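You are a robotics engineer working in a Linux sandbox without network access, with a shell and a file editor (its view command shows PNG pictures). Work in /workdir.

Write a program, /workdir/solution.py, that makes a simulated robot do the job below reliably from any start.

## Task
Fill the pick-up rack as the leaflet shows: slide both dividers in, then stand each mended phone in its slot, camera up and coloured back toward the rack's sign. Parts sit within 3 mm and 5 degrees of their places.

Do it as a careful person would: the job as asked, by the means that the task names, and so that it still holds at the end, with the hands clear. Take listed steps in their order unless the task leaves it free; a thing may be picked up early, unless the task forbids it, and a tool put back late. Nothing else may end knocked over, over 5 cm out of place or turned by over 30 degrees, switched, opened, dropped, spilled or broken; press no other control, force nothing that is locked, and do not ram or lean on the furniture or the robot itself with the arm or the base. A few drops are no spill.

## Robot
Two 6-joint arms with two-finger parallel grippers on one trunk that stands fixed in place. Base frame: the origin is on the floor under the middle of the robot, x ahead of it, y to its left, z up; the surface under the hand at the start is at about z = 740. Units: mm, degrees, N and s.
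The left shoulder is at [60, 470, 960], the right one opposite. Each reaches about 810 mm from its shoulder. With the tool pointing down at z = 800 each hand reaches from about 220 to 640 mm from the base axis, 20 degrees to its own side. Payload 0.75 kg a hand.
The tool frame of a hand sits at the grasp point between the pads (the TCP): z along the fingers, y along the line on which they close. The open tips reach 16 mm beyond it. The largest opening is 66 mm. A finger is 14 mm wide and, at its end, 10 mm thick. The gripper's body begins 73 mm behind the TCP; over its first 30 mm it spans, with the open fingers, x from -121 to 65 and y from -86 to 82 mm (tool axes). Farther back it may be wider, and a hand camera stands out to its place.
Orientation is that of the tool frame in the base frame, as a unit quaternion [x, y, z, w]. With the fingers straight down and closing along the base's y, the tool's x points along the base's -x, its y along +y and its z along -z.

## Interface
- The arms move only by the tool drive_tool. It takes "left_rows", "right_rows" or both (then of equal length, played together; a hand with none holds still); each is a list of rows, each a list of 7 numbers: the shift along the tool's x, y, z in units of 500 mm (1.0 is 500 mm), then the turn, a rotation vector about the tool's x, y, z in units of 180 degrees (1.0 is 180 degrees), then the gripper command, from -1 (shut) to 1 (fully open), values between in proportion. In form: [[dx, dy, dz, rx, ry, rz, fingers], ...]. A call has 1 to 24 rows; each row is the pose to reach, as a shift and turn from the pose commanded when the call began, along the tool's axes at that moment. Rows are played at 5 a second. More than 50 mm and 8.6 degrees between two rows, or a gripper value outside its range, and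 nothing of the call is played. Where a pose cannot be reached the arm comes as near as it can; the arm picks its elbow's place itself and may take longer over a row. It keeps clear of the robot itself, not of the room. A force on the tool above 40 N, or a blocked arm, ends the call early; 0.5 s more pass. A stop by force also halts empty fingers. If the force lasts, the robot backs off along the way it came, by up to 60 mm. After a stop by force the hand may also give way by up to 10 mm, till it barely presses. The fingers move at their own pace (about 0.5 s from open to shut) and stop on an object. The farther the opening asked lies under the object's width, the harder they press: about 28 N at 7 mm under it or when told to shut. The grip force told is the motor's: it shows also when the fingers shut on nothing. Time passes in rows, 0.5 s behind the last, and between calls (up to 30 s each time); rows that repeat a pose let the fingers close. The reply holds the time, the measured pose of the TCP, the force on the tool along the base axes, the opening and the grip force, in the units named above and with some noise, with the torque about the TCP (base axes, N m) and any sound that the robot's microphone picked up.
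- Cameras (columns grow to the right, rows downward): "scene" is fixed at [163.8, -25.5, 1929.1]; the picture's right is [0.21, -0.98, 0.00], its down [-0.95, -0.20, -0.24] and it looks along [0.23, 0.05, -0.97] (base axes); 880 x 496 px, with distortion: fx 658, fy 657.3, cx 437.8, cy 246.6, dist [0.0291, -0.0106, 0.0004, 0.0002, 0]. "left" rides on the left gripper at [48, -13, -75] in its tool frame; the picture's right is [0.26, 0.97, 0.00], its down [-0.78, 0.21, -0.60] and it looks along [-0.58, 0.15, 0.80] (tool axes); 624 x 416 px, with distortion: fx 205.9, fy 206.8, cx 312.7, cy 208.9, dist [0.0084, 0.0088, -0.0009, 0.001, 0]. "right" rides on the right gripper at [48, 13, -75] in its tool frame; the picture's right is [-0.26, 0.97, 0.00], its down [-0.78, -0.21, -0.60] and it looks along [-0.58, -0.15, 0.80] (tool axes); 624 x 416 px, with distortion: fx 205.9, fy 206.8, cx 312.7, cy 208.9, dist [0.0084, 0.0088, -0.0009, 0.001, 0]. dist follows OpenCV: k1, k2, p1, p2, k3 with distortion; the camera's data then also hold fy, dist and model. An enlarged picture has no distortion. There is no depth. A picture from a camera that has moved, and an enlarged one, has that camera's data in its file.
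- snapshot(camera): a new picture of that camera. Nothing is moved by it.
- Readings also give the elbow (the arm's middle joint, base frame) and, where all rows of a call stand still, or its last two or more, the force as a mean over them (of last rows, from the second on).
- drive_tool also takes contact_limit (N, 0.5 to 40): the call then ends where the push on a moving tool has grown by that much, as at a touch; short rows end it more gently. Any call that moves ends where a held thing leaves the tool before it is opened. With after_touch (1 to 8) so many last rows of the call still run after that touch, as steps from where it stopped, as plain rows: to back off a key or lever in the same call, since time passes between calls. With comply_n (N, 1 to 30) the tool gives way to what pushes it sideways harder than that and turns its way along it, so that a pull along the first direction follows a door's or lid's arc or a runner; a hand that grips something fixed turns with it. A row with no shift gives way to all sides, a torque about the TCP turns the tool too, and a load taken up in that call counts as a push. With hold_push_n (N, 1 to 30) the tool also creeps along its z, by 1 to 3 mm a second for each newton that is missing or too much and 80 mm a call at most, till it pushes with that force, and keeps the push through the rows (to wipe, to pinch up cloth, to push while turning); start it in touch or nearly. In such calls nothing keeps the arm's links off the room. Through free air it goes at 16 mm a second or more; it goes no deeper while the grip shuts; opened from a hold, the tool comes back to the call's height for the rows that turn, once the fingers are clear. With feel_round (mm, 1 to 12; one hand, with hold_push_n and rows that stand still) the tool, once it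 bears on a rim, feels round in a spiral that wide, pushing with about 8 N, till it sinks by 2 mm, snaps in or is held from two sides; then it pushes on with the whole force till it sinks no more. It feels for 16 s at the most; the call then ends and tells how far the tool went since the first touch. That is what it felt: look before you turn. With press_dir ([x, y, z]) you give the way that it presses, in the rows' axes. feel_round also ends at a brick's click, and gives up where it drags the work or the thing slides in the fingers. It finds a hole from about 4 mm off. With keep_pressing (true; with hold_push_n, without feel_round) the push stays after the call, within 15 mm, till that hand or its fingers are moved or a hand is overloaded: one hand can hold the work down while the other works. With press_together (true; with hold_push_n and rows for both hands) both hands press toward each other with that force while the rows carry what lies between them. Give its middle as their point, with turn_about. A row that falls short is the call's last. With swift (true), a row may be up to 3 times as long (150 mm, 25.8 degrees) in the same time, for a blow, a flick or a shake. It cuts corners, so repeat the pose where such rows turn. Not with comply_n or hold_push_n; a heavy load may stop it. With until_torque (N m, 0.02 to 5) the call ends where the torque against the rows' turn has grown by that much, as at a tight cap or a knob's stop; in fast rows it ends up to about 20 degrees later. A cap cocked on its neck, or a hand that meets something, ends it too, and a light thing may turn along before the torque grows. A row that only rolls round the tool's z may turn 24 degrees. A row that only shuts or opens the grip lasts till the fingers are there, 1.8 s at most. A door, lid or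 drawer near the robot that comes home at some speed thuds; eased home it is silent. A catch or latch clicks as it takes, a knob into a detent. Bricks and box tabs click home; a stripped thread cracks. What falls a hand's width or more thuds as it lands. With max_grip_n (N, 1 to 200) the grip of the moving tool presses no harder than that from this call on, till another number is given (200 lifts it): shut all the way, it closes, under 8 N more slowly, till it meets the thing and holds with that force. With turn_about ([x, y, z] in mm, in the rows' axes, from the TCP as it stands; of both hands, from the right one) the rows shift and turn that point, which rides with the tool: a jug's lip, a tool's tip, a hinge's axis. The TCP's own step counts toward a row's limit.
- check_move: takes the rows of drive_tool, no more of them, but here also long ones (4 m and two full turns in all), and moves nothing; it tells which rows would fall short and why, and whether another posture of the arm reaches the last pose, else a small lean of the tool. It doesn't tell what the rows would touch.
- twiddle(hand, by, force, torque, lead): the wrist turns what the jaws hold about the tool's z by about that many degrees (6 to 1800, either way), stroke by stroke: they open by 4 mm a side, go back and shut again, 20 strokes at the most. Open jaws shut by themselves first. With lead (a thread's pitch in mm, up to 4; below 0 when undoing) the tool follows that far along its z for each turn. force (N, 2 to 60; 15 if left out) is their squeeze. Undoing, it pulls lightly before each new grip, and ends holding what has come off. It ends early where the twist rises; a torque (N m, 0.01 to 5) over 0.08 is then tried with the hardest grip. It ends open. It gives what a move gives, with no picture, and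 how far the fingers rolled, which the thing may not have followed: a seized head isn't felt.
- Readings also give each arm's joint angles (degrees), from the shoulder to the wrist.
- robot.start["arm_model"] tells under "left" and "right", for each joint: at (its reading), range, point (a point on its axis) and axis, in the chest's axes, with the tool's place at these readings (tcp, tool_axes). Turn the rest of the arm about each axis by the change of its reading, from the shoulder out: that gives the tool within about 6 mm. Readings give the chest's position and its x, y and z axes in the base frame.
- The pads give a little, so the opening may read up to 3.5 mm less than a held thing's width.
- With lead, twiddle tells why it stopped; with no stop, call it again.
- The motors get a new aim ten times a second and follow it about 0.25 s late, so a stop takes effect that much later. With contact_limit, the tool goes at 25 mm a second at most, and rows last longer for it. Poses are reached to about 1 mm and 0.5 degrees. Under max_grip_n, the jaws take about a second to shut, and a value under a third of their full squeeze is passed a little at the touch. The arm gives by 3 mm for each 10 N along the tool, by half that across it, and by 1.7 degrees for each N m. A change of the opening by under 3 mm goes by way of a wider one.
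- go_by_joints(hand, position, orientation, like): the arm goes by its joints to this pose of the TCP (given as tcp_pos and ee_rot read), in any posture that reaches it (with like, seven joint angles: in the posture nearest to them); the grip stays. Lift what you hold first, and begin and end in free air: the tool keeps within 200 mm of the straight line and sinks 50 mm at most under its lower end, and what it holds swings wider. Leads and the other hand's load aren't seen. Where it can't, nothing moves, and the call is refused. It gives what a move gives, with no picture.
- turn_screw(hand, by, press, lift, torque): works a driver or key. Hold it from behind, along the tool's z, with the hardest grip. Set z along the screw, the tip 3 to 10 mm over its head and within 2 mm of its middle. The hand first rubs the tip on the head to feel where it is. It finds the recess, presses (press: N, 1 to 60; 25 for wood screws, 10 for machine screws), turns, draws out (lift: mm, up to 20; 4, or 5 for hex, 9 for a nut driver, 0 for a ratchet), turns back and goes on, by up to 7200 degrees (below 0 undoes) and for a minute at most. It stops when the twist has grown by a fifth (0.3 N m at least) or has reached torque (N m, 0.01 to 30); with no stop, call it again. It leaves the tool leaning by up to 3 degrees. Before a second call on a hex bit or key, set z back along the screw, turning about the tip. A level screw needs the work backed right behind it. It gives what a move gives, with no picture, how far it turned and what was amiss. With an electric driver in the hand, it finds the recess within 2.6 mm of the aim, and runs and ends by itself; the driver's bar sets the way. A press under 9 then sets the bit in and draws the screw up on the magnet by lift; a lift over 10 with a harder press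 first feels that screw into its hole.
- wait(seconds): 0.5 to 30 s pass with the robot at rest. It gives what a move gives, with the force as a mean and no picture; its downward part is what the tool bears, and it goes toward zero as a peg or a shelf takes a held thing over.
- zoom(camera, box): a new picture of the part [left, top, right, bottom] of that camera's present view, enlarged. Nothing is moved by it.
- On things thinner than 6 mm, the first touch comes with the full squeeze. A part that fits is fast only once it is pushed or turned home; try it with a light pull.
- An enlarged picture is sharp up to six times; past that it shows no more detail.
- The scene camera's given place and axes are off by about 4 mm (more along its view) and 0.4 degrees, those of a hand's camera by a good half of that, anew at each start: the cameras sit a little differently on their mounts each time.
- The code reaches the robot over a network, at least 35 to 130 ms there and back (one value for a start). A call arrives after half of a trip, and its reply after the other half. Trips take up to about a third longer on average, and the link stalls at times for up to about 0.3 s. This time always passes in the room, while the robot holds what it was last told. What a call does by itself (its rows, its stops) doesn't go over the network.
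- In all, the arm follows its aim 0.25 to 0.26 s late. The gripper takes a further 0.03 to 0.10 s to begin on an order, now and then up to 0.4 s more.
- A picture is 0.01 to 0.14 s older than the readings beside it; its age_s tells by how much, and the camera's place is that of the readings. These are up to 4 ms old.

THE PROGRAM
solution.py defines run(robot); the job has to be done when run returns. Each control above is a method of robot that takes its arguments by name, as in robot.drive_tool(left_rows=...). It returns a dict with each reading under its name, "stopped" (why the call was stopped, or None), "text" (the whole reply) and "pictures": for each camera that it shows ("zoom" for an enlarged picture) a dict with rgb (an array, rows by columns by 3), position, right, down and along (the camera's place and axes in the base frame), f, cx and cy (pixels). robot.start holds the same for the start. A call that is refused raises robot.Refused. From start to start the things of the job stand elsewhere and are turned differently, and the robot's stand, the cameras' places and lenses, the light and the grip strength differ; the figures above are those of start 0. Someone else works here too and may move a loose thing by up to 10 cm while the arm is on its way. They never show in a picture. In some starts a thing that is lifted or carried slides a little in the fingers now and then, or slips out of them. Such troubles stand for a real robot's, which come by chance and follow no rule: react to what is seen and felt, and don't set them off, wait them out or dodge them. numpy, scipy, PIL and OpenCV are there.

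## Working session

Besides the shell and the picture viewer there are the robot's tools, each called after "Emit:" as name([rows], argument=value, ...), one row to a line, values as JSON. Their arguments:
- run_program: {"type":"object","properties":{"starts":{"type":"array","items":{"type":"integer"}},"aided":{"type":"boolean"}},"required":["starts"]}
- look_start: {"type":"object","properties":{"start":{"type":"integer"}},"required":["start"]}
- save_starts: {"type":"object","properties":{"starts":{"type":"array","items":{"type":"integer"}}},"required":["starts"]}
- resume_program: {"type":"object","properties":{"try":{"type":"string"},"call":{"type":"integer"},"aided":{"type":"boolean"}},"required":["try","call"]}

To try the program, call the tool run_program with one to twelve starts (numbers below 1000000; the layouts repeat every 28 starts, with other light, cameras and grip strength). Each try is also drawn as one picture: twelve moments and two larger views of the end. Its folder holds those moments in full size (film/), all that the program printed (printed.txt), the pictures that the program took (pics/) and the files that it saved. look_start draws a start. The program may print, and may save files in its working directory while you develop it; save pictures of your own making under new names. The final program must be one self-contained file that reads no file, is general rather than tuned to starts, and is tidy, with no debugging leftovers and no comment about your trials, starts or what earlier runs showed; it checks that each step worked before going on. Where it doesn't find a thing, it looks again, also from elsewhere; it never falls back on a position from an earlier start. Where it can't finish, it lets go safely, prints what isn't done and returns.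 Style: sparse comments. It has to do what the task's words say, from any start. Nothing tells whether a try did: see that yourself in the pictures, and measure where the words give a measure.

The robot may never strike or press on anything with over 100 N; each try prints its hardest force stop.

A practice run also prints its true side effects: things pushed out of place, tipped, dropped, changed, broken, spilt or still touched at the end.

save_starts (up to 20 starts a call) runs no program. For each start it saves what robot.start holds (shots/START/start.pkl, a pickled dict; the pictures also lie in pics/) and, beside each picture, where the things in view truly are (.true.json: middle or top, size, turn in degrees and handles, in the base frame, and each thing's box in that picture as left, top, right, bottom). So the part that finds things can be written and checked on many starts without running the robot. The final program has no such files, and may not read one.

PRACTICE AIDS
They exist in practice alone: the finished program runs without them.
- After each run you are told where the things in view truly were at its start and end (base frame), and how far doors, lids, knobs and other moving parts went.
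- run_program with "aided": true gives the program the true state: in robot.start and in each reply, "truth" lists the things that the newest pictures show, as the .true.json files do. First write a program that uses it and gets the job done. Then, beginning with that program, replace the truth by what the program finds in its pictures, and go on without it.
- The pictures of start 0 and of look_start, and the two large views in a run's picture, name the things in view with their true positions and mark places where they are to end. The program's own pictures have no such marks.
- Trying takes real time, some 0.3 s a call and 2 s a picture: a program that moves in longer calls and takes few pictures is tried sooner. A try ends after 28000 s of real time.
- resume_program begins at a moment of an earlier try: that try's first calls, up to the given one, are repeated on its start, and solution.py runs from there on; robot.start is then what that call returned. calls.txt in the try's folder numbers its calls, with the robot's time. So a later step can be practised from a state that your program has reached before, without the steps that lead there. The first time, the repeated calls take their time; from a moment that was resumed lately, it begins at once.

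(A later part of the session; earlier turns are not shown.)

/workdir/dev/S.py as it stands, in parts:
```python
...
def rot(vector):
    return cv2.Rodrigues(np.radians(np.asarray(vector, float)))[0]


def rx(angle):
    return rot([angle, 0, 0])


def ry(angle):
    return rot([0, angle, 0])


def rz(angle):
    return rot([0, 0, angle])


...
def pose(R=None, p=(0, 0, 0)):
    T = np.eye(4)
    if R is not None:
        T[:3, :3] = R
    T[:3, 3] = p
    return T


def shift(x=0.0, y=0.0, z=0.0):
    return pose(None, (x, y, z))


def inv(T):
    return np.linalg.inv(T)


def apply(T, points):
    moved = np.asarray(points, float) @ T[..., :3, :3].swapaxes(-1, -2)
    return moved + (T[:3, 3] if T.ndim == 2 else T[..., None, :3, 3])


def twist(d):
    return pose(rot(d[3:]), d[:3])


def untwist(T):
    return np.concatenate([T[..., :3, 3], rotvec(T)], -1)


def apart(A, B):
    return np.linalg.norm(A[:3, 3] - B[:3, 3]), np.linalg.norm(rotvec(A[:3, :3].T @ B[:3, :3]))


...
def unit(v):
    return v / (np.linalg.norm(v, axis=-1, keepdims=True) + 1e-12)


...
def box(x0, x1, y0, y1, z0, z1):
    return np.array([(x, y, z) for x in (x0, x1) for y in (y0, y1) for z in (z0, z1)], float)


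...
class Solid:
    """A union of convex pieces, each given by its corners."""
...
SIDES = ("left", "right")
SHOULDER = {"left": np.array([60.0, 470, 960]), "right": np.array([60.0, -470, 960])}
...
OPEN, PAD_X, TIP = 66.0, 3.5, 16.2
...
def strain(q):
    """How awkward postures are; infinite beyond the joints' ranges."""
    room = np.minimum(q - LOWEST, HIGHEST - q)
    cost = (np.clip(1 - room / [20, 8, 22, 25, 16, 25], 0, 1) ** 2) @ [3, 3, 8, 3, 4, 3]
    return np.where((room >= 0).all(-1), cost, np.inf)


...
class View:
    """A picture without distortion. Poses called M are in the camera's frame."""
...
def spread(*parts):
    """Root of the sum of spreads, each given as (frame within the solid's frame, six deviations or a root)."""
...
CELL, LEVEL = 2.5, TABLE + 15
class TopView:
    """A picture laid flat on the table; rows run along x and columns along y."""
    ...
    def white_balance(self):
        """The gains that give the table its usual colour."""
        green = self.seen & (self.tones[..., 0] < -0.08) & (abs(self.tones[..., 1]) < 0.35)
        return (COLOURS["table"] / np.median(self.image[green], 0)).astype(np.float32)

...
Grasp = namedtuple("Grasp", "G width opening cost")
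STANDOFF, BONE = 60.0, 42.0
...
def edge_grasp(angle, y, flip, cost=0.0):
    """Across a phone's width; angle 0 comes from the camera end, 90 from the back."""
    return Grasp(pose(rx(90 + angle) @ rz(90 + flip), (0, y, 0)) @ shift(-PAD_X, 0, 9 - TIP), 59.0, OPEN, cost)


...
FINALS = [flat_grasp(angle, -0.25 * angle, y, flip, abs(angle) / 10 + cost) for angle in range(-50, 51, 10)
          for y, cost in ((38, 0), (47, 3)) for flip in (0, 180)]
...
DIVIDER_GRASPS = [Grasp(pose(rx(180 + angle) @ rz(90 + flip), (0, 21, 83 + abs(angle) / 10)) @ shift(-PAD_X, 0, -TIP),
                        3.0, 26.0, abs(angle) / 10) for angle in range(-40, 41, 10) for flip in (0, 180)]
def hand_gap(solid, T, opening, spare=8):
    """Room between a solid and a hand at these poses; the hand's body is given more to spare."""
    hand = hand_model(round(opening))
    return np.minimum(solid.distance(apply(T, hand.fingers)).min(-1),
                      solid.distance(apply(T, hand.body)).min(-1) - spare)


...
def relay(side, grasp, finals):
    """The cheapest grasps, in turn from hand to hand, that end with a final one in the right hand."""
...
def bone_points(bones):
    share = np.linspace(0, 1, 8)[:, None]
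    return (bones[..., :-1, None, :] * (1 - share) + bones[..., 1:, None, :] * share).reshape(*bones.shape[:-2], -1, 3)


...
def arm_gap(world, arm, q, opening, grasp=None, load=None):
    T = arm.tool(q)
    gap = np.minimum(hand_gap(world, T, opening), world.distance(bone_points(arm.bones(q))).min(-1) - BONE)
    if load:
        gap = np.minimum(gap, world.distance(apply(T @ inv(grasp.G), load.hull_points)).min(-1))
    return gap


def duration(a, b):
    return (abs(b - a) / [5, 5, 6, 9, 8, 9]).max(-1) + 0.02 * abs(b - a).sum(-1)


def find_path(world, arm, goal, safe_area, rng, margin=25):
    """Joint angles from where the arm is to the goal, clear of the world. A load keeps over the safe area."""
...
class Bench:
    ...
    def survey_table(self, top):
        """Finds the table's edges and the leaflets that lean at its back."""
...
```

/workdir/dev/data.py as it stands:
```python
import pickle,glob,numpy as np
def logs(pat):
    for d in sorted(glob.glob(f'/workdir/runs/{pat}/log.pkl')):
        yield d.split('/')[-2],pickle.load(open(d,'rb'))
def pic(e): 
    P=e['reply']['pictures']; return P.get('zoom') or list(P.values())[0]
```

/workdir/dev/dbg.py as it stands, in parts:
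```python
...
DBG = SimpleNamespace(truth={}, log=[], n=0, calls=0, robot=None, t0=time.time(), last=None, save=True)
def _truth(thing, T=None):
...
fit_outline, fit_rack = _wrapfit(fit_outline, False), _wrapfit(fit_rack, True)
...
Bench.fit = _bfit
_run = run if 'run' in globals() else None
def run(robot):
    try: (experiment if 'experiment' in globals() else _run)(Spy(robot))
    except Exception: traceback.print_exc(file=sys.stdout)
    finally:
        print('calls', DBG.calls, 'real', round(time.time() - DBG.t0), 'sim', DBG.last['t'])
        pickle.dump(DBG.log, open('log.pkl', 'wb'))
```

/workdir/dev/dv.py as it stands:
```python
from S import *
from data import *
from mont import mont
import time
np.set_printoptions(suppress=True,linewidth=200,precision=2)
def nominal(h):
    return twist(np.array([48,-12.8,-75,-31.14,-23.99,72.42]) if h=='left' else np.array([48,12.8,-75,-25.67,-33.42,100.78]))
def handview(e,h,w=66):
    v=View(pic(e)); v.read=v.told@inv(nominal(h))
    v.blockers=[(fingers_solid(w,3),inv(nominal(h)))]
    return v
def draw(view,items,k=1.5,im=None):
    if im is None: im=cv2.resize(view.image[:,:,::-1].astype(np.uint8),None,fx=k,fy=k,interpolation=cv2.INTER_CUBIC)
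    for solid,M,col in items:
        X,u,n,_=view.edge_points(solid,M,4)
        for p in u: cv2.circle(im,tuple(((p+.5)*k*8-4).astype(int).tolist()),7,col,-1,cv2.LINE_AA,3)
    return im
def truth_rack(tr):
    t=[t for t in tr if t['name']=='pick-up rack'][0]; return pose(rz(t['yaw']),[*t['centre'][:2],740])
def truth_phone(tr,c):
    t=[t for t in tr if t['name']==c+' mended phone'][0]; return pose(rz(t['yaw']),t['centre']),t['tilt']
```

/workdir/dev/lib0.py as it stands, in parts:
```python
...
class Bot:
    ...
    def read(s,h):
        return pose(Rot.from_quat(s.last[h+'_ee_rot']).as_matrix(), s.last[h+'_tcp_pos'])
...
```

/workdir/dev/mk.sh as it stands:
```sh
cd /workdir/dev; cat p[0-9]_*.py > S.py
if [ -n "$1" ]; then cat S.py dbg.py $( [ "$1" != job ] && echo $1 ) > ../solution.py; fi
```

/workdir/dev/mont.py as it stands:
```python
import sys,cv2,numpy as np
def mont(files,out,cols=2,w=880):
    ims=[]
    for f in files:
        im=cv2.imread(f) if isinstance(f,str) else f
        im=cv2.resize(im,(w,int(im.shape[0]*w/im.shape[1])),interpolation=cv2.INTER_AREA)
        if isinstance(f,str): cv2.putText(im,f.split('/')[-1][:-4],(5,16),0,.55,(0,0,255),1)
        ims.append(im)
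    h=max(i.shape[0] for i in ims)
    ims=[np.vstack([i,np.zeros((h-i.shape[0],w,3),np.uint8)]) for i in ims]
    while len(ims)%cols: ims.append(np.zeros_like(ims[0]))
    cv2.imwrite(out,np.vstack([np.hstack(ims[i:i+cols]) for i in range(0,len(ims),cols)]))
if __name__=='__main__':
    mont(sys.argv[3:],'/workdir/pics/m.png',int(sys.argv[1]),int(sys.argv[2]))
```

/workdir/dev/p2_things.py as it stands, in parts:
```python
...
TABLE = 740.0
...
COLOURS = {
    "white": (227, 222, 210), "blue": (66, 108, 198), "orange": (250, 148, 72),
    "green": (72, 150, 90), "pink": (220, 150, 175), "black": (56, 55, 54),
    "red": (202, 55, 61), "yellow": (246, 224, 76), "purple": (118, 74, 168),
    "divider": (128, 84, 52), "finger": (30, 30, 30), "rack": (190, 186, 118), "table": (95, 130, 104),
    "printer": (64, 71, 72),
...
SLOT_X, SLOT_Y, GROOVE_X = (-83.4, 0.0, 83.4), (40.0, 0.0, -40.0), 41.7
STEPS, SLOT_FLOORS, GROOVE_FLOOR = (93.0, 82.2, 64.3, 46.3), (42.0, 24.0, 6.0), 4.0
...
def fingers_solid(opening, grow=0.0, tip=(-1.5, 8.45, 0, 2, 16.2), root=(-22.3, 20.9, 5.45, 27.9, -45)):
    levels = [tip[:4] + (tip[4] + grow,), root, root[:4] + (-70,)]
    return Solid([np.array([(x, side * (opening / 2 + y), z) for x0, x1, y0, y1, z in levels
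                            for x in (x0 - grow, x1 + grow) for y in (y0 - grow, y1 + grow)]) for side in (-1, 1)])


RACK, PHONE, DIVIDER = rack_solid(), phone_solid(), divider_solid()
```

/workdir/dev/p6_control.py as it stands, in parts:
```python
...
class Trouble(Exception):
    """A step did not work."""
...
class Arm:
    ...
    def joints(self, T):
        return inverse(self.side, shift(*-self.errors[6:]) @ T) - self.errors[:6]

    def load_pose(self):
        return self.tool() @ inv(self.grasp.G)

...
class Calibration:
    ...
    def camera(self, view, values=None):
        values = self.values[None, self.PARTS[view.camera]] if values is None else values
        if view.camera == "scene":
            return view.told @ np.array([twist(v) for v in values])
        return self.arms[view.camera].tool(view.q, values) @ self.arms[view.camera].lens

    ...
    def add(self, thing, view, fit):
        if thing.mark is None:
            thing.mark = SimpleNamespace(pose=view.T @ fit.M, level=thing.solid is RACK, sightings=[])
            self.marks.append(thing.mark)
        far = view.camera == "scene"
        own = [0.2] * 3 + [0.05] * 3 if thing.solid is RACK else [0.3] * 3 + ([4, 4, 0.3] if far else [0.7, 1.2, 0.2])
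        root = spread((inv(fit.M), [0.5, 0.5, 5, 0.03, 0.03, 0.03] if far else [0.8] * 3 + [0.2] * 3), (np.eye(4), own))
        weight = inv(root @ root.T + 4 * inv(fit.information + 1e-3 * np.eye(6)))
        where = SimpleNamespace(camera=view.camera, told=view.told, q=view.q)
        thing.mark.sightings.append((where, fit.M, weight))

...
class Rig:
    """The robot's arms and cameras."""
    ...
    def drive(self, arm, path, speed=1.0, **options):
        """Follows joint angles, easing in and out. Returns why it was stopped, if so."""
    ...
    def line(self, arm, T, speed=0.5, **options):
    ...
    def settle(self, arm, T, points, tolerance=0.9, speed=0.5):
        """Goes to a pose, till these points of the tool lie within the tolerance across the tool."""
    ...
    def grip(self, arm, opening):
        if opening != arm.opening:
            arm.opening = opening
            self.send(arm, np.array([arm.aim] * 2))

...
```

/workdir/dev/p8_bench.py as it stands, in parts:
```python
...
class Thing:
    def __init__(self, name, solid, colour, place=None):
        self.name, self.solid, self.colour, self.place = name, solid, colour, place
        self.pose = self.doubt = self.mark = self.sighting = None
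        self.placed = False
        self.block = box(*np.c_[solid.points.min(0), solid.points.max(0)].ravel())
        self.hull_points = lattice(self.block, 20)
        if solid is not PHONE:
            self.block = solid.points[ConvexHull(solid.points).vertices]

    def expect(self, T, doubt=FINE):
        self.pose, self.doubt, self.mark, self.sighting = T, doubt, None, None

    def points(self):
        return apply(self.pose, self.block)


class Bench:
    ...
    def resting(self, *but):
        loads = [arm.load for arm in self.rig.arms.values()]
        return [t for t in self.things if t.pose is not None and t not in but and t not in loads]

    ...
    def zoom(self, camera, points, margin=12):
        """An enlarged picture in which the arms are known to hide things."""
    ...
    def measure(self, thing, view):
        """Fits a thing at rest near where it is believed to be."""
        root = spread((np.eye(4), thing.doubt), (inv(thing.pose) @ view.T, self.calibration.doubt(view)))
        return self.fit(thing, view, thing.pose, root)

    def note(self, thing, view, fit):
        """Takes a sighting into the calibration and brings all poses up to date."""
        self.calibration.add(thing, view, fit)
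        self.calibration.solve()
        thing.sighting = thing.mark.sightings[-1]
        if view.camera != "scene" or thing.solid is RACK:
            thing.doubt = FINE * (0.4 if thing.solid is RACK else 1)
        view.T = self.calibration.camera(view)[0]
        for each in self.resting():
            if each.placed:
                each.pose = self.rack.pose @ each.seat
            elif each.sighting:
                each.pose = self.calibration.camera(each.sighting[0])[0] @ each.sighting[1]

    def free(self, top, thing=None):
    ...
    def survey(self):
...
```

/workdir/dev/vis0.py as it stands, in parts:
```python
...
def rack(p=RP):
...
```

```bash
cd /workdir/dev; python3 - <<'E'
s=open('p6_control.py').read()
s=s.replace("[0.5, 0.5, 5, 0.03, 0.03, 0.03] if far else","[0.5, 0.5, 6 if thing.solid is RACK else 30, 0.03, 0.03, 0.03] if far else")
s=s.replace("root = spread((inv(fit.M), [0.5","ray = pose(rot(np.degrees(np.cross([0, 0, 1], unit(fit.M[:3, 3])))))\n        root = spread((inv(fit.M) @ ray, [0.5")
open('p6_control.py','w').write(s)
s=open('p8_bench.py').read()
s=s.replace('''                each.pose = self.calibration.camera(each.sighting[0])[0] @ each.sighting[1]
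''','''                where, M, _ = each.sighting
                C = self.calibration.camera(where)[0]
                each.pose = C @ M
                if where.camera == "scene" and each.solid is PHONE:
                    ray = each.pose[:3, 3] - C[:3, 3]
                    each.pose[:3, 3] = C[:3, 3] + ray * (LEVEL - 2 - C[2, 3]) / ray[2]
''')
s=s.replace("self.pose = self.doubt = self.mark = self.sighting = None\n        self.placed = False","self.pose = self.doubt = self.mark = self.sighting = self.seat = None\n        self.placed, self.misses = False, []")
open('p8_bench.py','w').write(s)
s=open('dbg.py').read()
s=s.replace("def run(robot):\n","def run(robot):\n    out = sys.stdout; sys.stdout = open('dbg.txt', 'w')\n").replace("        print('calls',","        sys.stdout.close(); sys.stdout = out\n        print(''.join([l for l in open('dbg.txt') if not l.startswith(' ')][-14:]), end='')\n        print('calls',")
s=s.replace("_run = run if",'''def _trace(cls, name, after=None):
    f = getattr(cls, name)
    def g(s, *a, **k):
        c = DBG.calls
        if not after: print(' >', name, c, 't', DBG.last['t'], *[getattr(x, 'name', getattr(x, 'side', '')) for x in a])
        r = f(s, *a, **k)
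        if after: after(s, c, r, *a, **k)
        return r
    setattr(cls, name, g)
def _line(s, c, r, arm, T, *a, **k):
    print('    line c%d' % DBG.calls, arm.side, 'at', T[:3, 3], 'off', untwist(inv(T) @ arm.tool()), 'F', np.array(DBG.last[arm.side + '_wrist_force']), 'w', arm.width)
def _go(s, c, r, arm, T, *a, **k):
    print('    go c%d-%d' % (c, DBG.calls), arm.side, 'at', T[:3, 3], 'q', arm.q.round(), 'off', untwist(inv(T) @ arm.tool()), 'w', arm.width)
def _grip(s, c, r, arm, o): print('    grip c%d' % DBG.calls, arm.side, o, 'w', arm.width, DBG.last[arm.side + '_grip_force'])
_trace(Rig, 'line', _line); _trace(Rig, 'grip', _grip)
if 'Job' in globals():
    _trace(Job, 'go', _go)
    for _n in 'calibrate pick hand_over insert recover'.split():
        if hasattr(Job, _n): _trace(Job, _n)
_run = run if''')
open('dbg.py','w').write(s)
E
cat > p9_job.py <<'E'


# ---------------------------------------------------------------- the job

PARK = {"left": pose(rz(45) @ ry(180), (290, 700, 1030)), "right": pose(rz(-45) @ ry(180), (290, -700, 1030))}
TIPS = box(PAD_X - 5, PAD_X + 5, -34, 34, TIP, TIP)[::2]
PADS = shift(PAD_X, 0, TIP - 6)
RELEASE = 18.0


def top_grasps(T):
    """Grasps across the width of a lying phone that keep the fingertips off what it lies on."""
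    up = np.sign(T[2, 2])
    for tilt, y, roll, flip in product((0, 10, -10, 20, -20, 30, -30, 40, -40, 48, -48), (0, 14, -14, 28, -28),
                                       (0, 4, -4, 8, -8), (0, 180)):
        G = pose(ry(roll)) @ edge_grasp(up * 90 + tilt, y, flip).G
        floor = min(apply(T, [(x, y, -4 * up) for x in (-30, 30)])[:, 2].min() + 0.4, TABLE + 5.5)
        tool = T @ G
        G = G @ shift(z=min((floor - apply(tool, TIPS)[:, 2].min()) / tool[2, 2], 3))
        bite = 4 - (up * apply(G, TIPS)[:, 2]).reshape(2, 2).min(0).max()
        if bite > 4.5 and tool[2, 2] < -0.4:
            yield Grasp(G, 59.0, OPEN, (tilt / 18) ** 2 + (y / 14) ** 2 + abs(roll) / 2 + 2 * max(7.5 - bite, 0))


class Job:
    def __init__(self, robot):
        self.rig = Rig(robot)
        self.bench = Bench(self.rig)
        self.left, self.right = self.arms = self.rig.left, self.rig.right
        self.rack, self.rng = self.bench.rack, np.random.default_rng(0)

    def other(self, arm):
        return self.left if arm is self.right else self.right

    def go(self, arm, T, floor=TABLE + 40):
        world = self.bench.world([self.other(arm)], floor=floor)
        x, y = self.bench.edge
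        path = find_path(world, arm, arm.joints(T), Solid([box(x + 90, 640, y + 120, 480, 0, 1000)]), self.rng)
        if self.rig.drive(arm, path, 0.8 if arm.load else 1):
            raise Trouble(f"the {arm.side} arm was stopped on its way")

    def park(self, arm, floor=TABLE + 40):
        if apart(arm.tool(), PARK[arm.side])[0] > 50:
            self.go(arm, PARK[arm.side], floor)

    def viewpoint(self, arm, thing, distance, wanted=lambda eye: 0):
        """A roomy place to look at a thing from, where the arm's calibration has much to learn."""
        turn = Rotation.from_euler("ZYZ", self.rng.uniform([-180, 125, -180], [180, 180, 180], (500, 3)), True)
        C = np.array([pose(R) for R in turn.as_matrix()]) @ arm.lens
        C[:, :3, 3] = thing.points().mean(0) - C[:, :3, :3] @ unit(np.array([0, -0.46, 1])) * distance
        q = arm.joints(C @ inv(arm.lens))
        cost = strain(q) + duration(q, arm.q) / 30 + wanted(C[:, :3, 3])
        best = np.argsort(cost)[:80]
        best = best[np.isfinite(cost[best])]
        best = best[arm_gap(self.bench.world([self.other(arm)]), arm, q[best], OPEN) > 45] if len(best) else best
        if not len(best):
            raise Trouble(f"no place to see the {thing.name} from")
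        for k in best:
            doubt = self.rig.calibration.doubt(SimpleNamespace(camera=arm.side, q=q[k], T=C[k]))
            cost[k] -= 4 * np.log(np.linalg.norm(doubt[3:]))
        return arm.tool(q[best[cost[best].argmin()]])

    def look(self, arm, thing, least=0.55):
        """Measures a thing at rest with a hand's camera."""
        slack = 3 * np.linalg.norm(self.rig.calibration.doubt(SimpleNamespace(camera=arm.side, q=arm.q,
                                                                              T=arm.tool() @ arm.lens))[3:])
        view = self.bench.zoom(arm.side, apply(thing.pose, thing.hull_points), 14 + 3 * slack)
        fit = self.bench.measure(thing, view)
        if fit.quality < least:
            raise Trouble(f"the {thing.name} is not where it was")
        self.bench.note(thing, view, fit)
        return view

    def fit_lens(self, arm):
        """The camera's true place on the hand, from how it sees the fingers."""
        view = self.rig.zoom(arm.side, np.vstack([apply(arm.tool(), TIPS * [1, k, z]) for k, z in ((0, 9), (1.6, -1))]))
        view.blockers = []
        return fit_outline(view, fingers_solid(arm.width), inv(arm.mount), np.diag([2] * 3 + [0.05] * 3) @ np.eye(6),
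                           COLOURS["finger"])

    def calibrate(self, arm, thing, distance):
        fits = []
        for k in range(5):
            self.go(arm, self.viewpoint(arm, thing, distance))
            if k < 3:
                fits.append(self.fit_lens(arm))
                best = max(fits, key=lambda fit: fit.quality)
                arm.lens = inv(best.M) if best.quality > 0.5 else arm.mount
            self.look(arm, thing)

    def inspect_load(self, arm, view=None):
        """Measures how the load lies in the fingers."""
        thing, grasp = arm.load, arm.grasp
        view = view or self.bench.zoom(arm.side, apply(arm.load_pose(), thing.hull_points), 30)
        roll = 2.5 if grasp.width > 20 else 0.6
        fits = []
        for slide in 1, 3:
            root = spread((grasp.G @ PADS, [2.5 * slide, 0.5, 2 * slide, roll, 3 * slide, 0.6]))
            fits.append(self.bench.fit(thing, view, view.T @ inv(arm.lens) @ inv(grasp.G), root))
            if fits[-1].quality > 0.68:
                break
        fit = max(fits, key=lambda fit: fit.quality)
        if fit.quality > 0.45:
            arm.grasp = grasp._replace(G=inv(arm.lens @ fit.M))
            thing.pose = arm.load_pose()
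        return view, fit

    def entry(self, thing):
        """How far over its seat a thing is just clear of the rack."""
        if thing.solid is DIVIDER:
            return STEPS[0] - GROOVE_FLOOR
        return STEPS[SLOT_Y.index(thing.place[1, 3])] - (thing.place[2, 3] - 62.5)

    def final_costs(self, thing, grasps):
        """What it costs the right hand to seat a thing with each of these grasps."""
        world = self.bench.world(but=[thing], floor=TABLE)
        seat = self.rack.pose @ thing.place
        G = np.array([grasp.G for grasp in grasps])
        T = np.array([seat @ G, shift(z=self.entry(thing) + 6) @ seat @ G, seat @ G @ shift(z=-35)])
        cost = strain(self.right.joints(T)).max(0)
        for k in np.flatnonzero(np.isfinite(cost)):
            gap = hand_gap(world, T[:, k], grasps[k].width + 8, 4).min()
            cost[k] += max(7 - gap, 0) if gap > 1.5 else np.inf
        return cost

    def finals(self, thing):
        return [(grasp, cost) for grasp, cost in zip(FINALS, self.final_costs(thing, FINALS)) if cost < np.inf]

    def choose_grasp(self, thing, keep=None):
        """The arm and grasp that make for the easiest way from where a thing lies to its place."""
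        divider = thing.solid is DIVIDER
        grasps = DIVIDER_GRASPS if divider else list(top_grasps(thing.pose))
        world, options = self.bench.world(but=[thing], floor=TABLE - 30), []
        finals = [] if divider else self.finals(thing)
        for arm in [self.right] * divider or self.arms:
            T = thing.pose @ np.array([grasp.G for grasp in grasps])
            q = arm.joints(np.array([T, T @ shift(z=-STANDOFF)]))
            cost = strain(q).max(0) + [grasp.cost for grasp in grasps] + 5 * (arm is self.right)
            cost += self.final_costs(thing, grasps) if divider else 0
            for miss in thing.misses:
                cost += 6 * np.exp(-np.linalg.norm(T[:, :3, 2:] * [60, 1] - miss[:3, 2:] * [60, 1], axis=(1, 2)) / 15)
            if keep is not None:
                cost += np.minimum(abs(q[0] - keep[1]).max(1) / 8, 5) if arm is keep[0] else 5
            for k in np.argsort(cost)[:120]:
                if cost[k] < np.inf:
                    gap = arm_gap(world, arm, q[:, k], grasps[k].opening).min()
                    if gap > 0.5:
                        options.append((cost[k] + max(8 - gap, 0) / 1.5, arm, grasps[k]))
        options = sorted(options, key=lambda o: o[0])[:8]
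        if not divider:
            options = [(cost + relay(arm.side, grasp, finals)[0] - 5 * (arm is self.right), arm, grasp)
                       for cost, arm, grasp in options]
        cost, arm, grasp = min(options, key=lambda o: o[0], default=(np.inf, None, None))
        if cost == np.inf:
            raise Trouble(f"no way to take the {thing.name} to its place")
        return arm, grasp

    def view_divider(self, thing):
        """Tells its high end from its low end, from the side."""
        others = [apply(inv(thing.pose), t.pose[:3, 3]) for t in self.bench.dividers if t is not thing and t.pose is not None]
        sides = [-np.sign(p[0]) for p in others if np.linalg.norm(p) < 70] or [1, -1]

        def wanted(eye):
            return 20 * np.clip(0.6 - np.max([s * unit(apply(inv(thing.pose), eye))[:, 0] for s in sides], 0), 0, 1)

        self.go(self.right, self.viewpoint(self.right, thing, 240, wanted))
        view = self.bench.zoom("right", thing.points(), 30)
        root = np.diag([3, 5, 2, 0.5, 2, 1.5])
        fit = max((self.bench.fit(thing, view, thing.pose @ pose(rz(flip)), root) for flip in (0, 180)),
                  key=lambda fit: fit.quality)
        if fit.quality < 0.55:
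            raise Trouble(f"the {thing.name} is not where it was")
        thing.mark = None
        self.bench.note(thing, view, fit)

    def close_on(self, arm, thing, grasp):
        """From the standoff: looks, moves in and shuts the fingers."""
        depth = 9 if grasp.width > 20 else 26
        tips = np.array([[PAD_X, 0, TIP]])
        self.rig.line(arm, thing.pose @ grasp.G @ shift(z=-depth - 14))
        self.look(arm, thing, 0.5)
        T = thing.pose @ grasp.G
        self.rig.settle(arm, T @ shift(z=-depth - 5), tips, 1.5)
        self.rig.line(arm, T, 0.25)
        for _ in range(3):
            off = apply(inv(T) @ arm.tool(), tips)[0] - tips[0]
            if abs(off[2]) < 1.5 and abs(off[1]) < 2:
                break
            self.rig.line(arm, T, 0.25)
        else:
            thing.misses.append(T)
            raise Trouble(f"the fingers do not get round the {thing.name}")
        G = inv(thing.pose) @ arm.tool()
        self.rig.grip(arm, 0)
        if abs(arm.width - grasp.width + 1) > min(4, grasp.width / 2):
            thing.misses.append(T)
            raise Trouble(f"the fingers did not get the {thing.name}")
        across = apply(inv(G), [0, 0, 0])[1] - apply(inv(grasp.G), [0, 0, 0])[1]
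        arm.load, arm.grasp = thing, grasp._replace(G=G @ shift(y=across))
        thing.expect(arm.load_pose())

    def pick(self, thing):
        if thing.solid is DIVIDER:
            self.park(self.left)
            self.view_divider(thing)
        keep = None
        for _ in range(4):
            arm, grasp = self.choose_grasp(thing, keep)
            T = thing.pose @ grasp.G @ shift(z=-STANDOFF)
            distance, angle = apart(arm.tool(), T)
            if keep and distance < 25 and angle < 15:
                break
            self.park(self.other(arm))
            self.rig.grip(arm, grasp.opening)
            self.go(arm, T)
            self.look(arm, thing)
            keep = arm, arm.joints(thing.pose @ grasp.G)
        else:
            raise Trouble(f"no steady view of the {thing.name}")
        self.close_on(arm, thing, grasp)
        self.lift(arm, 45)
        self.inspect_load(arm)
        return arm

    def lift(self, arm, height):
        T = arm.tool()
        inward = unit((SHOULDER[arm.side] - T[:3, 3]) * [1, 1, 0])
        self.rig.line(arm, shift(z=height) @ T, 0.4)

    def meeting(self, giver, taker, grasp):
        """A pose of the load over the table that both hands reach with ease."""
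        x, y = self.bench.edge
        middle = np.array([x + 200, 0, 880])
        P = np.array([pose(R) for R in Rotation.random(3000, self.rng).as_matrix()])
        P[:, :3, 3] = middle + self.rng.uniform([-70, -120, 0], [90, 160, 170], (3000, 3))
        world = self.bench.world()
        for scale in 1, 0.5, 0:
            q = [arm.joints(np.array([P @ G, P @ G @ shift(z=-STANDOFF)]))
                 for arm, G in ((giver, giver.grasp.G), (taker, grasp.G))]
            cost = strain(q[0]).max(0) + strain(q[1]).max(0) + duration(q[0][0], giver.q) / 12 + \
                np.linalg.norm((P[:, :3, 3] - middle) / [70, 150, 50], axis=1)
            best = np.argsort(cost)[:60]
            best = best[np.isfinite(cost[best])]
            if not len(best):
                break
            gap = np.minimum(arm_gap(world, giver, q[0][:, best], OPEN, giver.grasp, giver.load),
                             arm_gap(world, taker, q[1][:, best], OPEN)).min(0)
            bones = [bone_points(arm.bones(angles[0, best])) for arm, angles in zip((giver, taker), q)]
            gap = np.minimum(gap, np.linalg.norm(bones[0][:, :, None] - bones[1][:, None], axis=3).min((1, 2)) - 2 * BONE)
            cost = cost[best] + np.where(gap > 20, np.clip(50 - gap, 0, 50) / 8, np.inf)
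            P = P[best[np.argsort(cost)[:min(10, np.isfinite(cost).sum())]]]
            if not len(P):
                break
            if not scale:
                return P[0]
            P = np.concatenate([P] + [P @ twist(self.rng.normal(size=6) * scale * [25, 25, 25, 10, 10, 10]) for _ in range(60)])
        raise Trouble("the hands cannot meet")

    def hand_over(self, giver, grasp):
        taker, thing = self.other(giver), giver.load
        P = self.meeting(giver, taker, grasp)
        self.park(taker)
        self.go(giver, P @ giver.grasp.G)
        self.rig.grip(taker, grasp.opening)
        view, fit = self.inspect_load(giver)
        thing.expect(giver.load_pose())
        self.bench.note(thing, view, fit)
        self.go(taker, thing.pose @ grasp.G @ shift(z=-STANDOFF))
        self.close_on(taker, thing, grasp)
        giver.load = None
        self.rig.grip(giver, giver.grasp.opening)
        self.rig.line(giver, giver.tool() @ shift(z=-STANDOFF))
        self.inspect_load(taker)
        return taker

    def insert(self, thing):
        arm, entry = self.right, self.entry(thing)
        foot = box(0, 0, -52, 52, 0, 0)[[0, -1]] if thing.solid is DIVIDER else box(-29, 29, -62, -62, 0, 0)[[0, -1]]

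        def over(height):
            return shift(z=height) @ self.rack.pose @ thing.place @ arm.grasp.G

        def offset():
            return apply(inv(self.rack.pose) @ arm.load_pose(), foot) - apply(thing.place, foot)

        self.park(self.left)
        self.go(arm, over(entry + 25))
        for _ in range(4):
            self.inspect_load(arm)
            self.look(arm, self.rack, 0.45)
            for _ in range(6):
                self.rig.line(arm, over(entry + 6), 0.3)
                if abs(offset()[:, :2]).max() < 1.2:
                    break
            for height in entry - 12, entry / 3, -1, -3:
                self.rig.line(arm, over(height), 0.25)
                print("     offset", height, offset().ravel())
                if offset()[:, 2].mean() > max(height, 0) + 6:
                    break
            else:
                break
            self.rig.line(arm, over(entry + 20), 0.3)
        else:
            raise Trouble(f"the {thing.name} does not go in")
        self.inspect_load(arm)
        thing.seat, thing.placed = inv(self.rack.pose) @ arm.load_pose(), True
        thing.expect(arm.load_pose())
        arm.load = None
        self.rig.grip(arm, arm.grasp.width + 10)
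        self.rig.line(arm, arm.tool() @ shift(z=-45), 0.4)

    def move(self, thing):
        arm = self.pick(thing)
        while arm is self.left or thing.solid is PHONE and arm.grasp.cost >= 0 and not self.is_final(thing, arm):
            cost, chain = relay(arm.side, arm.grasp, self.finals(thing))
            if not chain:
                raise Trouble(f"no way to pass the {thing.name} on")
            print("   chain", cost, [untwist(g.G) for g in chain])
            arm = self.hand_over(arm, chain[0])
        self.insert(thing)

    def is_final(self, thing, arm):
        return arm.grasp.G[1, 3] > 35 and arm.grasp.G[1, 2] < -0.5 and self.final_costs(thing, [arm.grasp])[0] < np.inf

    def prepare(self):
        for arm in self.right, self.left:
            self.park(arm, TABLE + 120)
        self.bench.survey()
        self.calibrate(self.right, self.rack, 300)
        self.park(self.right)
        bright = [t for t in self.bench.resting() if t.solid is PHONE and t.colour != "black"]
        self.calibrate(self.left, min(bright, key=lambda t: np.linalg.norm(t.pose[:2, 3] - [400, 250])), 210)
        for thing, x in zip(self.bench.dividers, (-GROOVE_X, GROOVE_X)):
            thing.place = shift(x, 0, GROOVE_FLOOR)
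E
cat > x2.py <<'E'
def experiment(robot):
    j=Job(robot); j.prepare()
    print('cal',j.rig.calibration.values)
    for t in j.bench.things: print('  ',t.name,_truth(t) if t.pose is not None else 'MISSING')
    for t in j.bench.dividers+j.bench.rows[0][:2]:
        j.move(t)
E
sh mk.sh x2.py; python3 -c "import sys; sys.path.insert(0,'..'); import solution"
```

```text
(no output)
```

Emit:
run_program(starts=[11], aided=true)

```text
start 11: the program ran to its end; ended at 73 s after 52 calls; force stops 0; side effects: none; picture: runs/008_start11/film.png
truly, at the start (base frame, mm): pick-up rack middle [561.0, -438.0, 788.0], turned -16.0 degrees; rack divider middle [386.0, -198.0, 796.0], turned -83.0 degrees; rack divider middle [391.0, -237.0, 796.0], turned -83.0 degrees; white mended phone middle [383.0, 135.0, 755.0], turned -85.0 degrees; blue mended phone middle [631.0, 30.0, 755.0], turned 75.0 degrees; orange mended phone middle [392.0, -45.0, 755.0], turned -86.0 degrees; green mended phone middle [594.0, -146.0, 755.0], turned -104.0 degrees; pink mended phone middle [379.0, 224.0, 755.0], turned -85.0 degrees; black mended phone middle [649.0, 118.0, 755.0], turned 75.0 degrees; red mended phone middle [387.0, 45.0, 755.0], turned 94.0 degrees; yellow mended phone middle [613.0, -58.0, 755.0], turned -104.0 degrees; purple mended phone middle [576.0, -234.0, 755.0], turned -100.0 degrees; divider stand middle [388.0, -219.0, 752.0], turned -83.0 degrees; short phone mat middle [385.0, 90.0, 745.0], turned -87.0 degrees; charger middle [378.0, 334.0, 750.0], turned -94.0 degrees
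truly, at the end (base frame, mm): pick-up rack middle [561.0, -438.0, 788.0], turned -16.0 degrees; rack divider middle [386.0, -198.0, 796.0], turned -83.0 degrees; rack divider middle [391.0, -237.0, 796.0], turned -83.0 degrees; white mended phone middle [383.0, 135.0, 755.0], turned -85.0 degrees; blue mended phone middle [631.0, 30.0, 755.0], turned 75.0 degrees; orange mended phone middle [392.0, -45.0, 755.0], turned -86.0 degrees; green mended phone middle [594.0, -146.0, 755.0], turned -104.0 degrees; pink mended phone middle [379.0, 224.0, 755.0], turned -85.0 degrees; black mended phone middle [649.0, 118.0, 755.0], turned 75.0 degrees; red mended phone middle [387.0, 45.0, 755.0], turned 94.0 degrees; yellow mended phone middle [613.0, -58.0, 755.0], turned -104.0 degrees; purple mended phone middle [576.0, -234.0, 755.0], turned -100.0 degrees; divider stand middle [388.0, -219.0, 752.0], turned -83.0 degrees; short phone mat middle [385.0, 90.0, 745.0], turned -87.0 degrees; mailer front wall middle [366.0, 725.0, 741.0], turned to 0.0 degrees (shut 90.0, open 0.0); mailer right front ear middle [367.0, 605.0, 741.0], turned to -0.0 degrees (shut 90.0, open 0.0)
truly, parts that move: mailer front wall turns from 90 (shut) to 0 (open) degrees: 0 at the start, 0 to 0 on the way, 0 at the end; mailer right front ear turns from 90 (shut) to 0 (open) degrees: -0 at the start, -0 to -0 on the way, -0 at the end; mailer left front ear turns from 90 (shut) to 0 (open) degrees: -0 at the start, -0 to -0 on the way, -0 at the end
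cal [ 1.7 -0.2 -0.2 -3.4  2.2  0.8  0.8  2.   1.3 -0.4 -0.  -0.1  2.5 -1.5 -2.4 -3.5 -2.   0.4  4.  -1.8  6.2 -0.1  0.1 -0.1]
Traceback (most recent call last):
<run_path>.Trouble: no way to take the first divider to its place
calls 52 real 85 sim 72.4
```

```bash
cd /workdir/runs/008_start11; grep -v "scene .* phone" dbg.txt | cut -c1-210
```

```text
    go c0-1 right at [ 290. -700. 1030.] q [-45.  -7. 103.   1.  84.  -1.] off [ 1.5  0.4 -7.9 -0.8 -1.1 -0.4] w 65.8
    go c1-2 left at [ 290.  700. 1030.] q [ 46.  -7. 103.  -1.  83.   1.] off [ 1.9  0.6 -1.2  1.4 -0.4  0.1] w 66.0
  f001 c4 scene rack q 0.34 d [ 8.1  4.  44.7 -1.3 -0.8 -0.8] err [-9.5  5.  45.2] yaw -179.8 (tilt 2/0)
  f002 c4 scene rack q 0.74 d [-1.4 -3.7  7.1  0.2 -0.2 -0.9] err [-3.5  4.6  7.6] yaw 0.1 (tilt 0/0)
  f023 c20 scene first divider q 0.74 col 0.2 d [ 3.  -2.7  6.4  0.7 -0.8 -2.7] err [-8.9  2.7  6.4] yaw 0.3 (tilt 1/2)
  f024 c20 scene first divider q 0.36 col 0.3 d [ 2.6 -7.   2.2  0.2 -2.9  5.1] err [1.1 6.7 2.1] yaw -171.9 (tilt 3/2)
  f025 c21 scene second divider q 0.75 col 0.6 d [ 3.2 -2.9  4.8  0.3 -1.3 -0.9] err [-8.8  2.1  4.8] yaw 0.1 (tilt 1/2)
  f026 c21 scene second divider q 0.36 col 0.6 d [  3.3 -11.6   4.5   0.1  -2.1   7.6] err [5.5 7.5 4.4] yaw -171.4 (tilt 2/2)
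 > calibrate 21 t 8.0 right rack 
    go c21-22 right at [ 488.3 -548.4  968.3] q [-27.  16.  95.  42.  75.  18.] off [ 0.6  1.5  3.5 -0.3  0.5  1.1] w 65.8
  f028 c24 right rack q 0.82 d [-10.5   0.9 -12.7  -1.2   2.9   0.3] err [-14.1   7.2  -9.2] yaw 0.4 (tilt 3/0)
    go c24-25 right at [ 535.3 -367.9 1000.7] q [ 20.  27.  64. -20.  91.  11.] off [-0.7 -0.8 -1.9  0.2 -0.4  0.4] w 65.8
  f030 c27 right rack q 0.79 d [ 4.7 -8.   2.4 -0.6 -0.1 -0.7] err [ 1.5 -4.1  2.9] yaw -0.3 (tilt 1/0)
    go c27-28 right at [ 463.1 -310.9  944.4] q [ 42.  19. 101. -55.  74. -54.] off [ 1.3 -0.9 -0.3  0.4  0.3  0.3] w 65.8
  f032 c30 right rack q 0.84 d [ 0.3  0.6 -0.3  0.2  0.   0.1] err [5.  5.4 0.3] yaw 0.3 (tilt 0/0)
    go c30-31 right at [ 455.1 -310.9  937.7] q [ 44.  18. 105. -58.  72. -67.] off [-0.5 -0.7 -0.  -0.1 -0.  -0.3] w 65.8
  f033 c32 right rack q 0.84 d [-0.5  2.1 -0.3 -0.   0.2 -0. ] err [5.4 6.8 0.1] yaw 0.3 (tilt 0/0)
    go c32-33 right at [ 421.4 -339.7  930.4] q [ 44.   7. 126. -71.  59. -53.] off [ 1.3 -0.1  0.3  0.2 -0.   0.1] w 65.8
  f034 c34 right rack q 0.78 d [ 1.3 -0.2  1.  -0.  -0.1  0.1] err [5.9 6.4 1.2] yaw 0.3 (tilt 0/0)
    go c34-36 right at [ 290. -700. 1030.] q [-44.  -6. 103.  -2.  85.   3.] off [ 2.5  2.9  0.8 -0.4  0.6 -0.3] w 65.8
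 > calibrate 36 t 48.7 left pink phone 
    go c36-37 left at [403.3 318.3 848.7] q [ -5.  23. 111. -45.  65. -64.] off [ 8.4 -1.4  0.   0.1  1.   0.2] w 66.0
  f036 c39 left pink phone q 0.93 col 0.2 plain 0.99 end 2.46 d [  0.7  -8.  -17.7   0.9   4.7  -2.4] err [ -9.    7.9 -19.7] yaw -2.2 (tilt 4/0)
    go c39-40 left at [420.4 211.8 859. ] q [-38.  39.  73.   3.  89. -59.] off [ 0.3 -1.4 -4.6  0.5 -0.9 -0.4] w 66.0
  f038 c42 left pink phone q 0.94 col 0.3 plain 1.00 end 3.41 d [ 9.2 14.2 11.   2.8 -3.2 -0. ] err [15.7  5.4 -5.2] yaw -0.3 (tilt 4/0)
    go c42-43 left at [385.8 160.4 864.9] q [-54.  43.  68.  23.  93. -53.] off [ 0.1 -0.9 -2.3 -0.3 -0.6 -0.3] w 66.0
  f040 c45 left pink phone q 0.90 col 0.3 plain 0.99 end 3.48 d [-0.1 -0.9 -0.   0.5 -0.1 -0.3] err [-2.3  2.3 -1.1] yaw -0.3 (tilt 1/0)
    go c45-46 left at [371.8 153.  860. ] q [-57.  41.  73.  26.  89. -22.] off [-2.4  1.  -1.   0.5 -0.7 -0.1] w 66.0
  f041 c47 left pink phone q 0.92 col 0.2 plain 0.99 end 3.34 d [ 1.5  0.4 -0.2 -0.1 -0.2 -0.1] err [-1.4  1.6 -1.1] yaw -0.3 (tilt 1/0)
    go c47-48 left at [366.7 160.4 864.8] q [-58.  37.  80.  27.  84. -47.] off [ 0.6  0.2 -1.6 -0.   0.  -0.3] w 66.0
  f042 c49 left pink phone q 0.91 col 0.3 plain 0.99 end 3.45 d [-0.4 -0.5 -0.6 -0.1  0.4  0.1] err [-2.1  2.7 -1.6] yaw -0.1 (tilt 1/0)
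cal [ 1.7 -0.2 -0.2 -3.4  2.2  0.8  0.8  2.   1.3 -0.4 -0.  -0.1  2.5 -1.5 -2.4 -3.5 -2.   0.4  4.  -1.8  6.2 -0.1  0.1 -0.1]
   rack err [4.6 3.5 0.8] yaw 0.3 (tilt 0/0)
   white phone MISSING
   blue phone err [ 1.1  5.3 -2. ] yaw 0.3 (tilt 1/0)
   orange phone err [ 0.2  2.7 -2. ] yaw -0.3 (tilt 1/0)
   green phone err [ 2.1  4.2 -2. ] yaw 0.3 (tilt 1/0)
   pink phone err [-2.   2.9 -1.4] yaw -0.1 (tilt 1/0)
   black phone err [ 1.4  2.1 -2. ] yaw 3.0 (tilt 17/0)
   red phone err [ 0.7  2.9 -2. ] yaw 0.5 (tilt 1/0)
   yellow phone err [ 1.   4.8 -2. ] yaw 0.3 (tilt 1/0)
   purple phone err [ 2.2  3.6 -2. ] yaw 0.4 (tilt 1/0)
   first divider err [0.6 2.2 4.6] yaw 0.3 (tilt 1/2)
   second divider err [0.7 1.6 3.1] yaw 0.2 (tilt 2/2)
 > pick 49 t 63.7 first divider
    go c49-50 left at [ 290.  700. 1030.] q [ 44.  -6. 105.   2.  80.   1.] off [2.  2.4 8.3 0.9 1.  0.5] w 66.0
    go c50-51 right at [342.8 -99.7 921.1] q [ 66.  44.  60. -36. 105.  87.] off [ 0.6  2.6  2.7  0.2 -0.9 -0. ] w 65.8
  f043 c52 right first divider q 0.70 col 0.3 d [ 1.5 -2.7 -4.3 -0.4 -1.4  0.9] err [-1.7  1.6  0.2] yaw 1.3 (tilt 2/2)
  f044 c52 right first divider q 0.34 col 0.3 d [-0.6  2.6 -3.2  0.2  1.   0.2] err [-1.8  2.2  1.3] yaw -179.5 (tilt 2/2)
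Traceback (most recent call last):
  File "solution.py", line 1616, in run
    try: (experiment if 'experiment' in globals() else _run)(Spy(robot))
         ~~~~~~~~~~~~~~~~~~~~~~~~~~~~~~~~~~~~~~~~~~~~~~~~~~~^^^^^^^^^^^^
  File "solution.py", line 1628, in experiment
    j.move(t)
    ~~~~~~^^^
  File "solution.py", line 1510, in move
    arm = self.pick(thing)
  File "solution.py", line 1599, in g
    r = f(s, *a, **k)
  File "solution.py", line 1405, in pick
    arm, grasp = self.choose_grasp(thing, keep)
                 ~~~~~~~~~~~~~~~~~^^^^^^^^^^^^^
  File "solution.py", line 1352, in choose_grasp
    raise Trouble(f"no way to take the {thing.name} to its place")
<run_path>.Trouble: no way to take the first divider to its place
```

```bash
cd /workdir/runs/008_start11; grep "white" dbg.txt | cut -c1-210; cd /workdir/dev; cat > fake.py <<'E'
"""Kinematic stand-in: perfect arms, perfect looks."""
from dv import *
import S, json, glob, pickle
def truth(s):
    T={}
    for f in sorted(glob.glob(f'/workdir/shots/{s}/pics/*.true.json')):
        for t in json.load(open(f))['things']: T[t['name'],tuple(t.get('centre',()))]=t
    return list(T.values())
class Fake:
    class Refused(Exception): pass
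    def __init__(s,n):
        s.start=pickle.load(open(f'/workdir/shots/{n}/start.pkl','rb')); s.state={k:v for k,v in s.start.items() if k!='pictures'}; s.state['stopped']=None; s.rows=0; s.calls=0
        s.T={h:pose(Rotation.from_quat(s.start[h+'_ee_rot']).as_matrix(),s.start[h+'_tcp_pos']) for h in SIDES}
    def drive_tool(s,**k):
        for h in SIDES:
            rows=k.get(h+'_rows')
            if rows:
                R=np.array(rows)[:,:6]*([500]*3+[180]*3); P=[np.eye(4)]+[twist(r) for r in R]
                assert len(rows)<=24
                for a,b in zip(P,P[1:]):
                    d=apart(a,b); assert d[0]<50 and d[1]<8.6,d
                s.T[h]=s.T[h]@P[-1]; s.rows+=len(rows); s.calls+=1
                s.state[h+'_tcp_pos']=s.T[h][:3,3]; s.state[h+'_ee_rot']=Rotation.from_matrix(s.T[h][:3,:3]).as_quat()
                s.state[h+'_gripper_width']=max((rows[-1][6]+1)*33,s.held.get(h,0) if rows[-1][6]<-0.9 else 0)
        return s.state
    held={}
def make(n,rng=None):
    r=Fake(n); j=Job(r); b=j.bench; tr=truth(n)
    for a in j.arms: a.friction[:]=0; a.learn_friction=lambda *x:None
    b.rack.expect(truth_rack(tr))
    for t in b.phones:
        try: P,tilt=truth_phone(tr,t.colour)
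        except IndexError: continue
        if tilt>1:
            e=[x for x in tr if x['name']==t.colour+' mended phone'][0]; dz=e['foot_top_z'][1]-e['foot_top_z'][0]-8
            P=P@pose(rx(tilt) if abs(dz-125*np.sin(np.radians(tilt)))<abs(dz-59*np.sin(np.radians(tilt))) else ry(tilt))
        t.expect(P)
    D=[pose(rz(t['yaw']),[*t['centre'][:2],744]) for t in tr if t['name']=='rack divider']
    for t,T,x in zip(b.dividers,D,(-GROOVE_X,GROOVE_X)): t.expect(T); t.place=shift(x,0,GROOVE_FLOOR)
    v=View(r.start['pictures']['scene']); v.image*=TopView(v).white_balance(); top=TopView(v)
    keep=[t.pose for t in b.things]; b.survey_table(top)
    j.look=lambda *a,**k:None; j.inspect_load=lambda *a,**k:(None,None); b.note=lambda *a:None; j.view_divider=lambda t:None
    co=j.close_on
    def close_on(arm,thing,grasp): r.held[arm.side]=grasp.width; co(arm,thing,grasp)
    j.close_on=close_on
    return j,r
E
cat > t15.py <<'E'
from fake import *
j,r=make(11); t=j.bench.dividers[0]
print(j.final_costs(t,DIVIDER_GRASPS))
T=t.pose@np.array([g.G for g in DIVIDER_GRASPS]); q=j.right.joints(np.array([T,T@shift(z=-60)]))
print(strain(q).max(0)); w=j.bench.world(but=[t],floor=710); print(arm_gap(w,j.right,q,26).min(0))
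print(j.bench.edge,[(f.min(0),f.max(0)) for f in j.bench.fixtures])
E
sh mk.sh; python3 t15.py
```

```text
  f003 c5 scene white phone q 0.39 col 0.9 plain 0.12 end -0.44 d [ 4.8  0.5 -0.4 -4.5  2.5 -3.8] err [-14.   32.2  -0.4] yaw 177.1 (tilt 5/0)
  f004 c6 scene white phone q 0.67 col 0.6 plain 0.08 end -0.36 d [-2.6  3.4  2.1 -1.4  1.   0.2] err [ 21.1 289.8   2.1] yaw 176.2 (tilt 2/0)
  f005 c7 scene white phone q 0.17 col 0.9 plain 0.03 end 0.43 d [ 0.6 -7.2  1.1  6.3 12.2 -0.4] err [231.3 292.7   1.1] yaw 151.3 (tilt 14/0)
  f006 c8 scene white phone q 0.13 col 2.2 plain 0.07 end -3.83 d [ 3.4 -5.2  7.8  0.2 19.2  4.1] err [-37.6 200.4   7.8] yaw 174.3 (tilt 19/0)
   white phone MISSING
[inf inf inf inf inf inf inf inf inf inf inf inf inf inf inf inf inf inf]
[ inf  inf 0.47 0.82 0.   0.62 0.   0.38 0.   0.09 0.   0.   0.   0.   0.05 0.08 0.1  0.09]
[ 6.53  6.53  6.53  6.76  9.71 10.1  10.1  10.1  10.1  10.1  10.1  10.1  11.25 11.78 13.68 13.68 13.39  1.14]
[ 290.  -522.5] [(array([ 730., -235.,  740.]), array([1067.5,  230. , 1020. ]))]
```

```bash
cd /workdir/dev; cat > t16.py <<'E'
from dv import *
import json
def loadpic(d,n):
    j=json.load(open(f'{d}/pics/{n}.json')); j=j.get('camera',j) if isinstance(j.get('camera'),dict) else j
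    return j
d='/workdir/runs/008_start11'
import os; print(sorted(os.listdir(d+'/pics'))[:12]); print(open(d+'/pics/'+sorted(os.listdir(d+'/pics'))[8]).read()[:600])
E
python3 t16.py; python3 -c "
from mont import mont
P='/workdir/runs/008_start11/'
import glob
mont([sorted(glob.glob(P+'pics/*zoom.png'))[0]]+sorted(glob.glob(P+'f003*')),'/workdir/pics/m.png',2,700)"
```

```text
['000_left.json', '000_left.png', '000_right.json', '000_right.png', '000_scene.json', '000_scene.png', '004_zoom.json', '004_zoom.png', '005_zoom.json', '005_zoom.png', '006_zoom.json', '006_zoom.png']
{"position": [240.3, -426.7, 1807.5], "right": [0.8209, -0.5711, 0.0], "down": [-0.5291, -0.7604, -0.3766], "along": [0.2151, 0.3092, -0.9264], "f": 2022.2, "cx": -97.8, "cy": -199.1, "age_s": 0.085}
```

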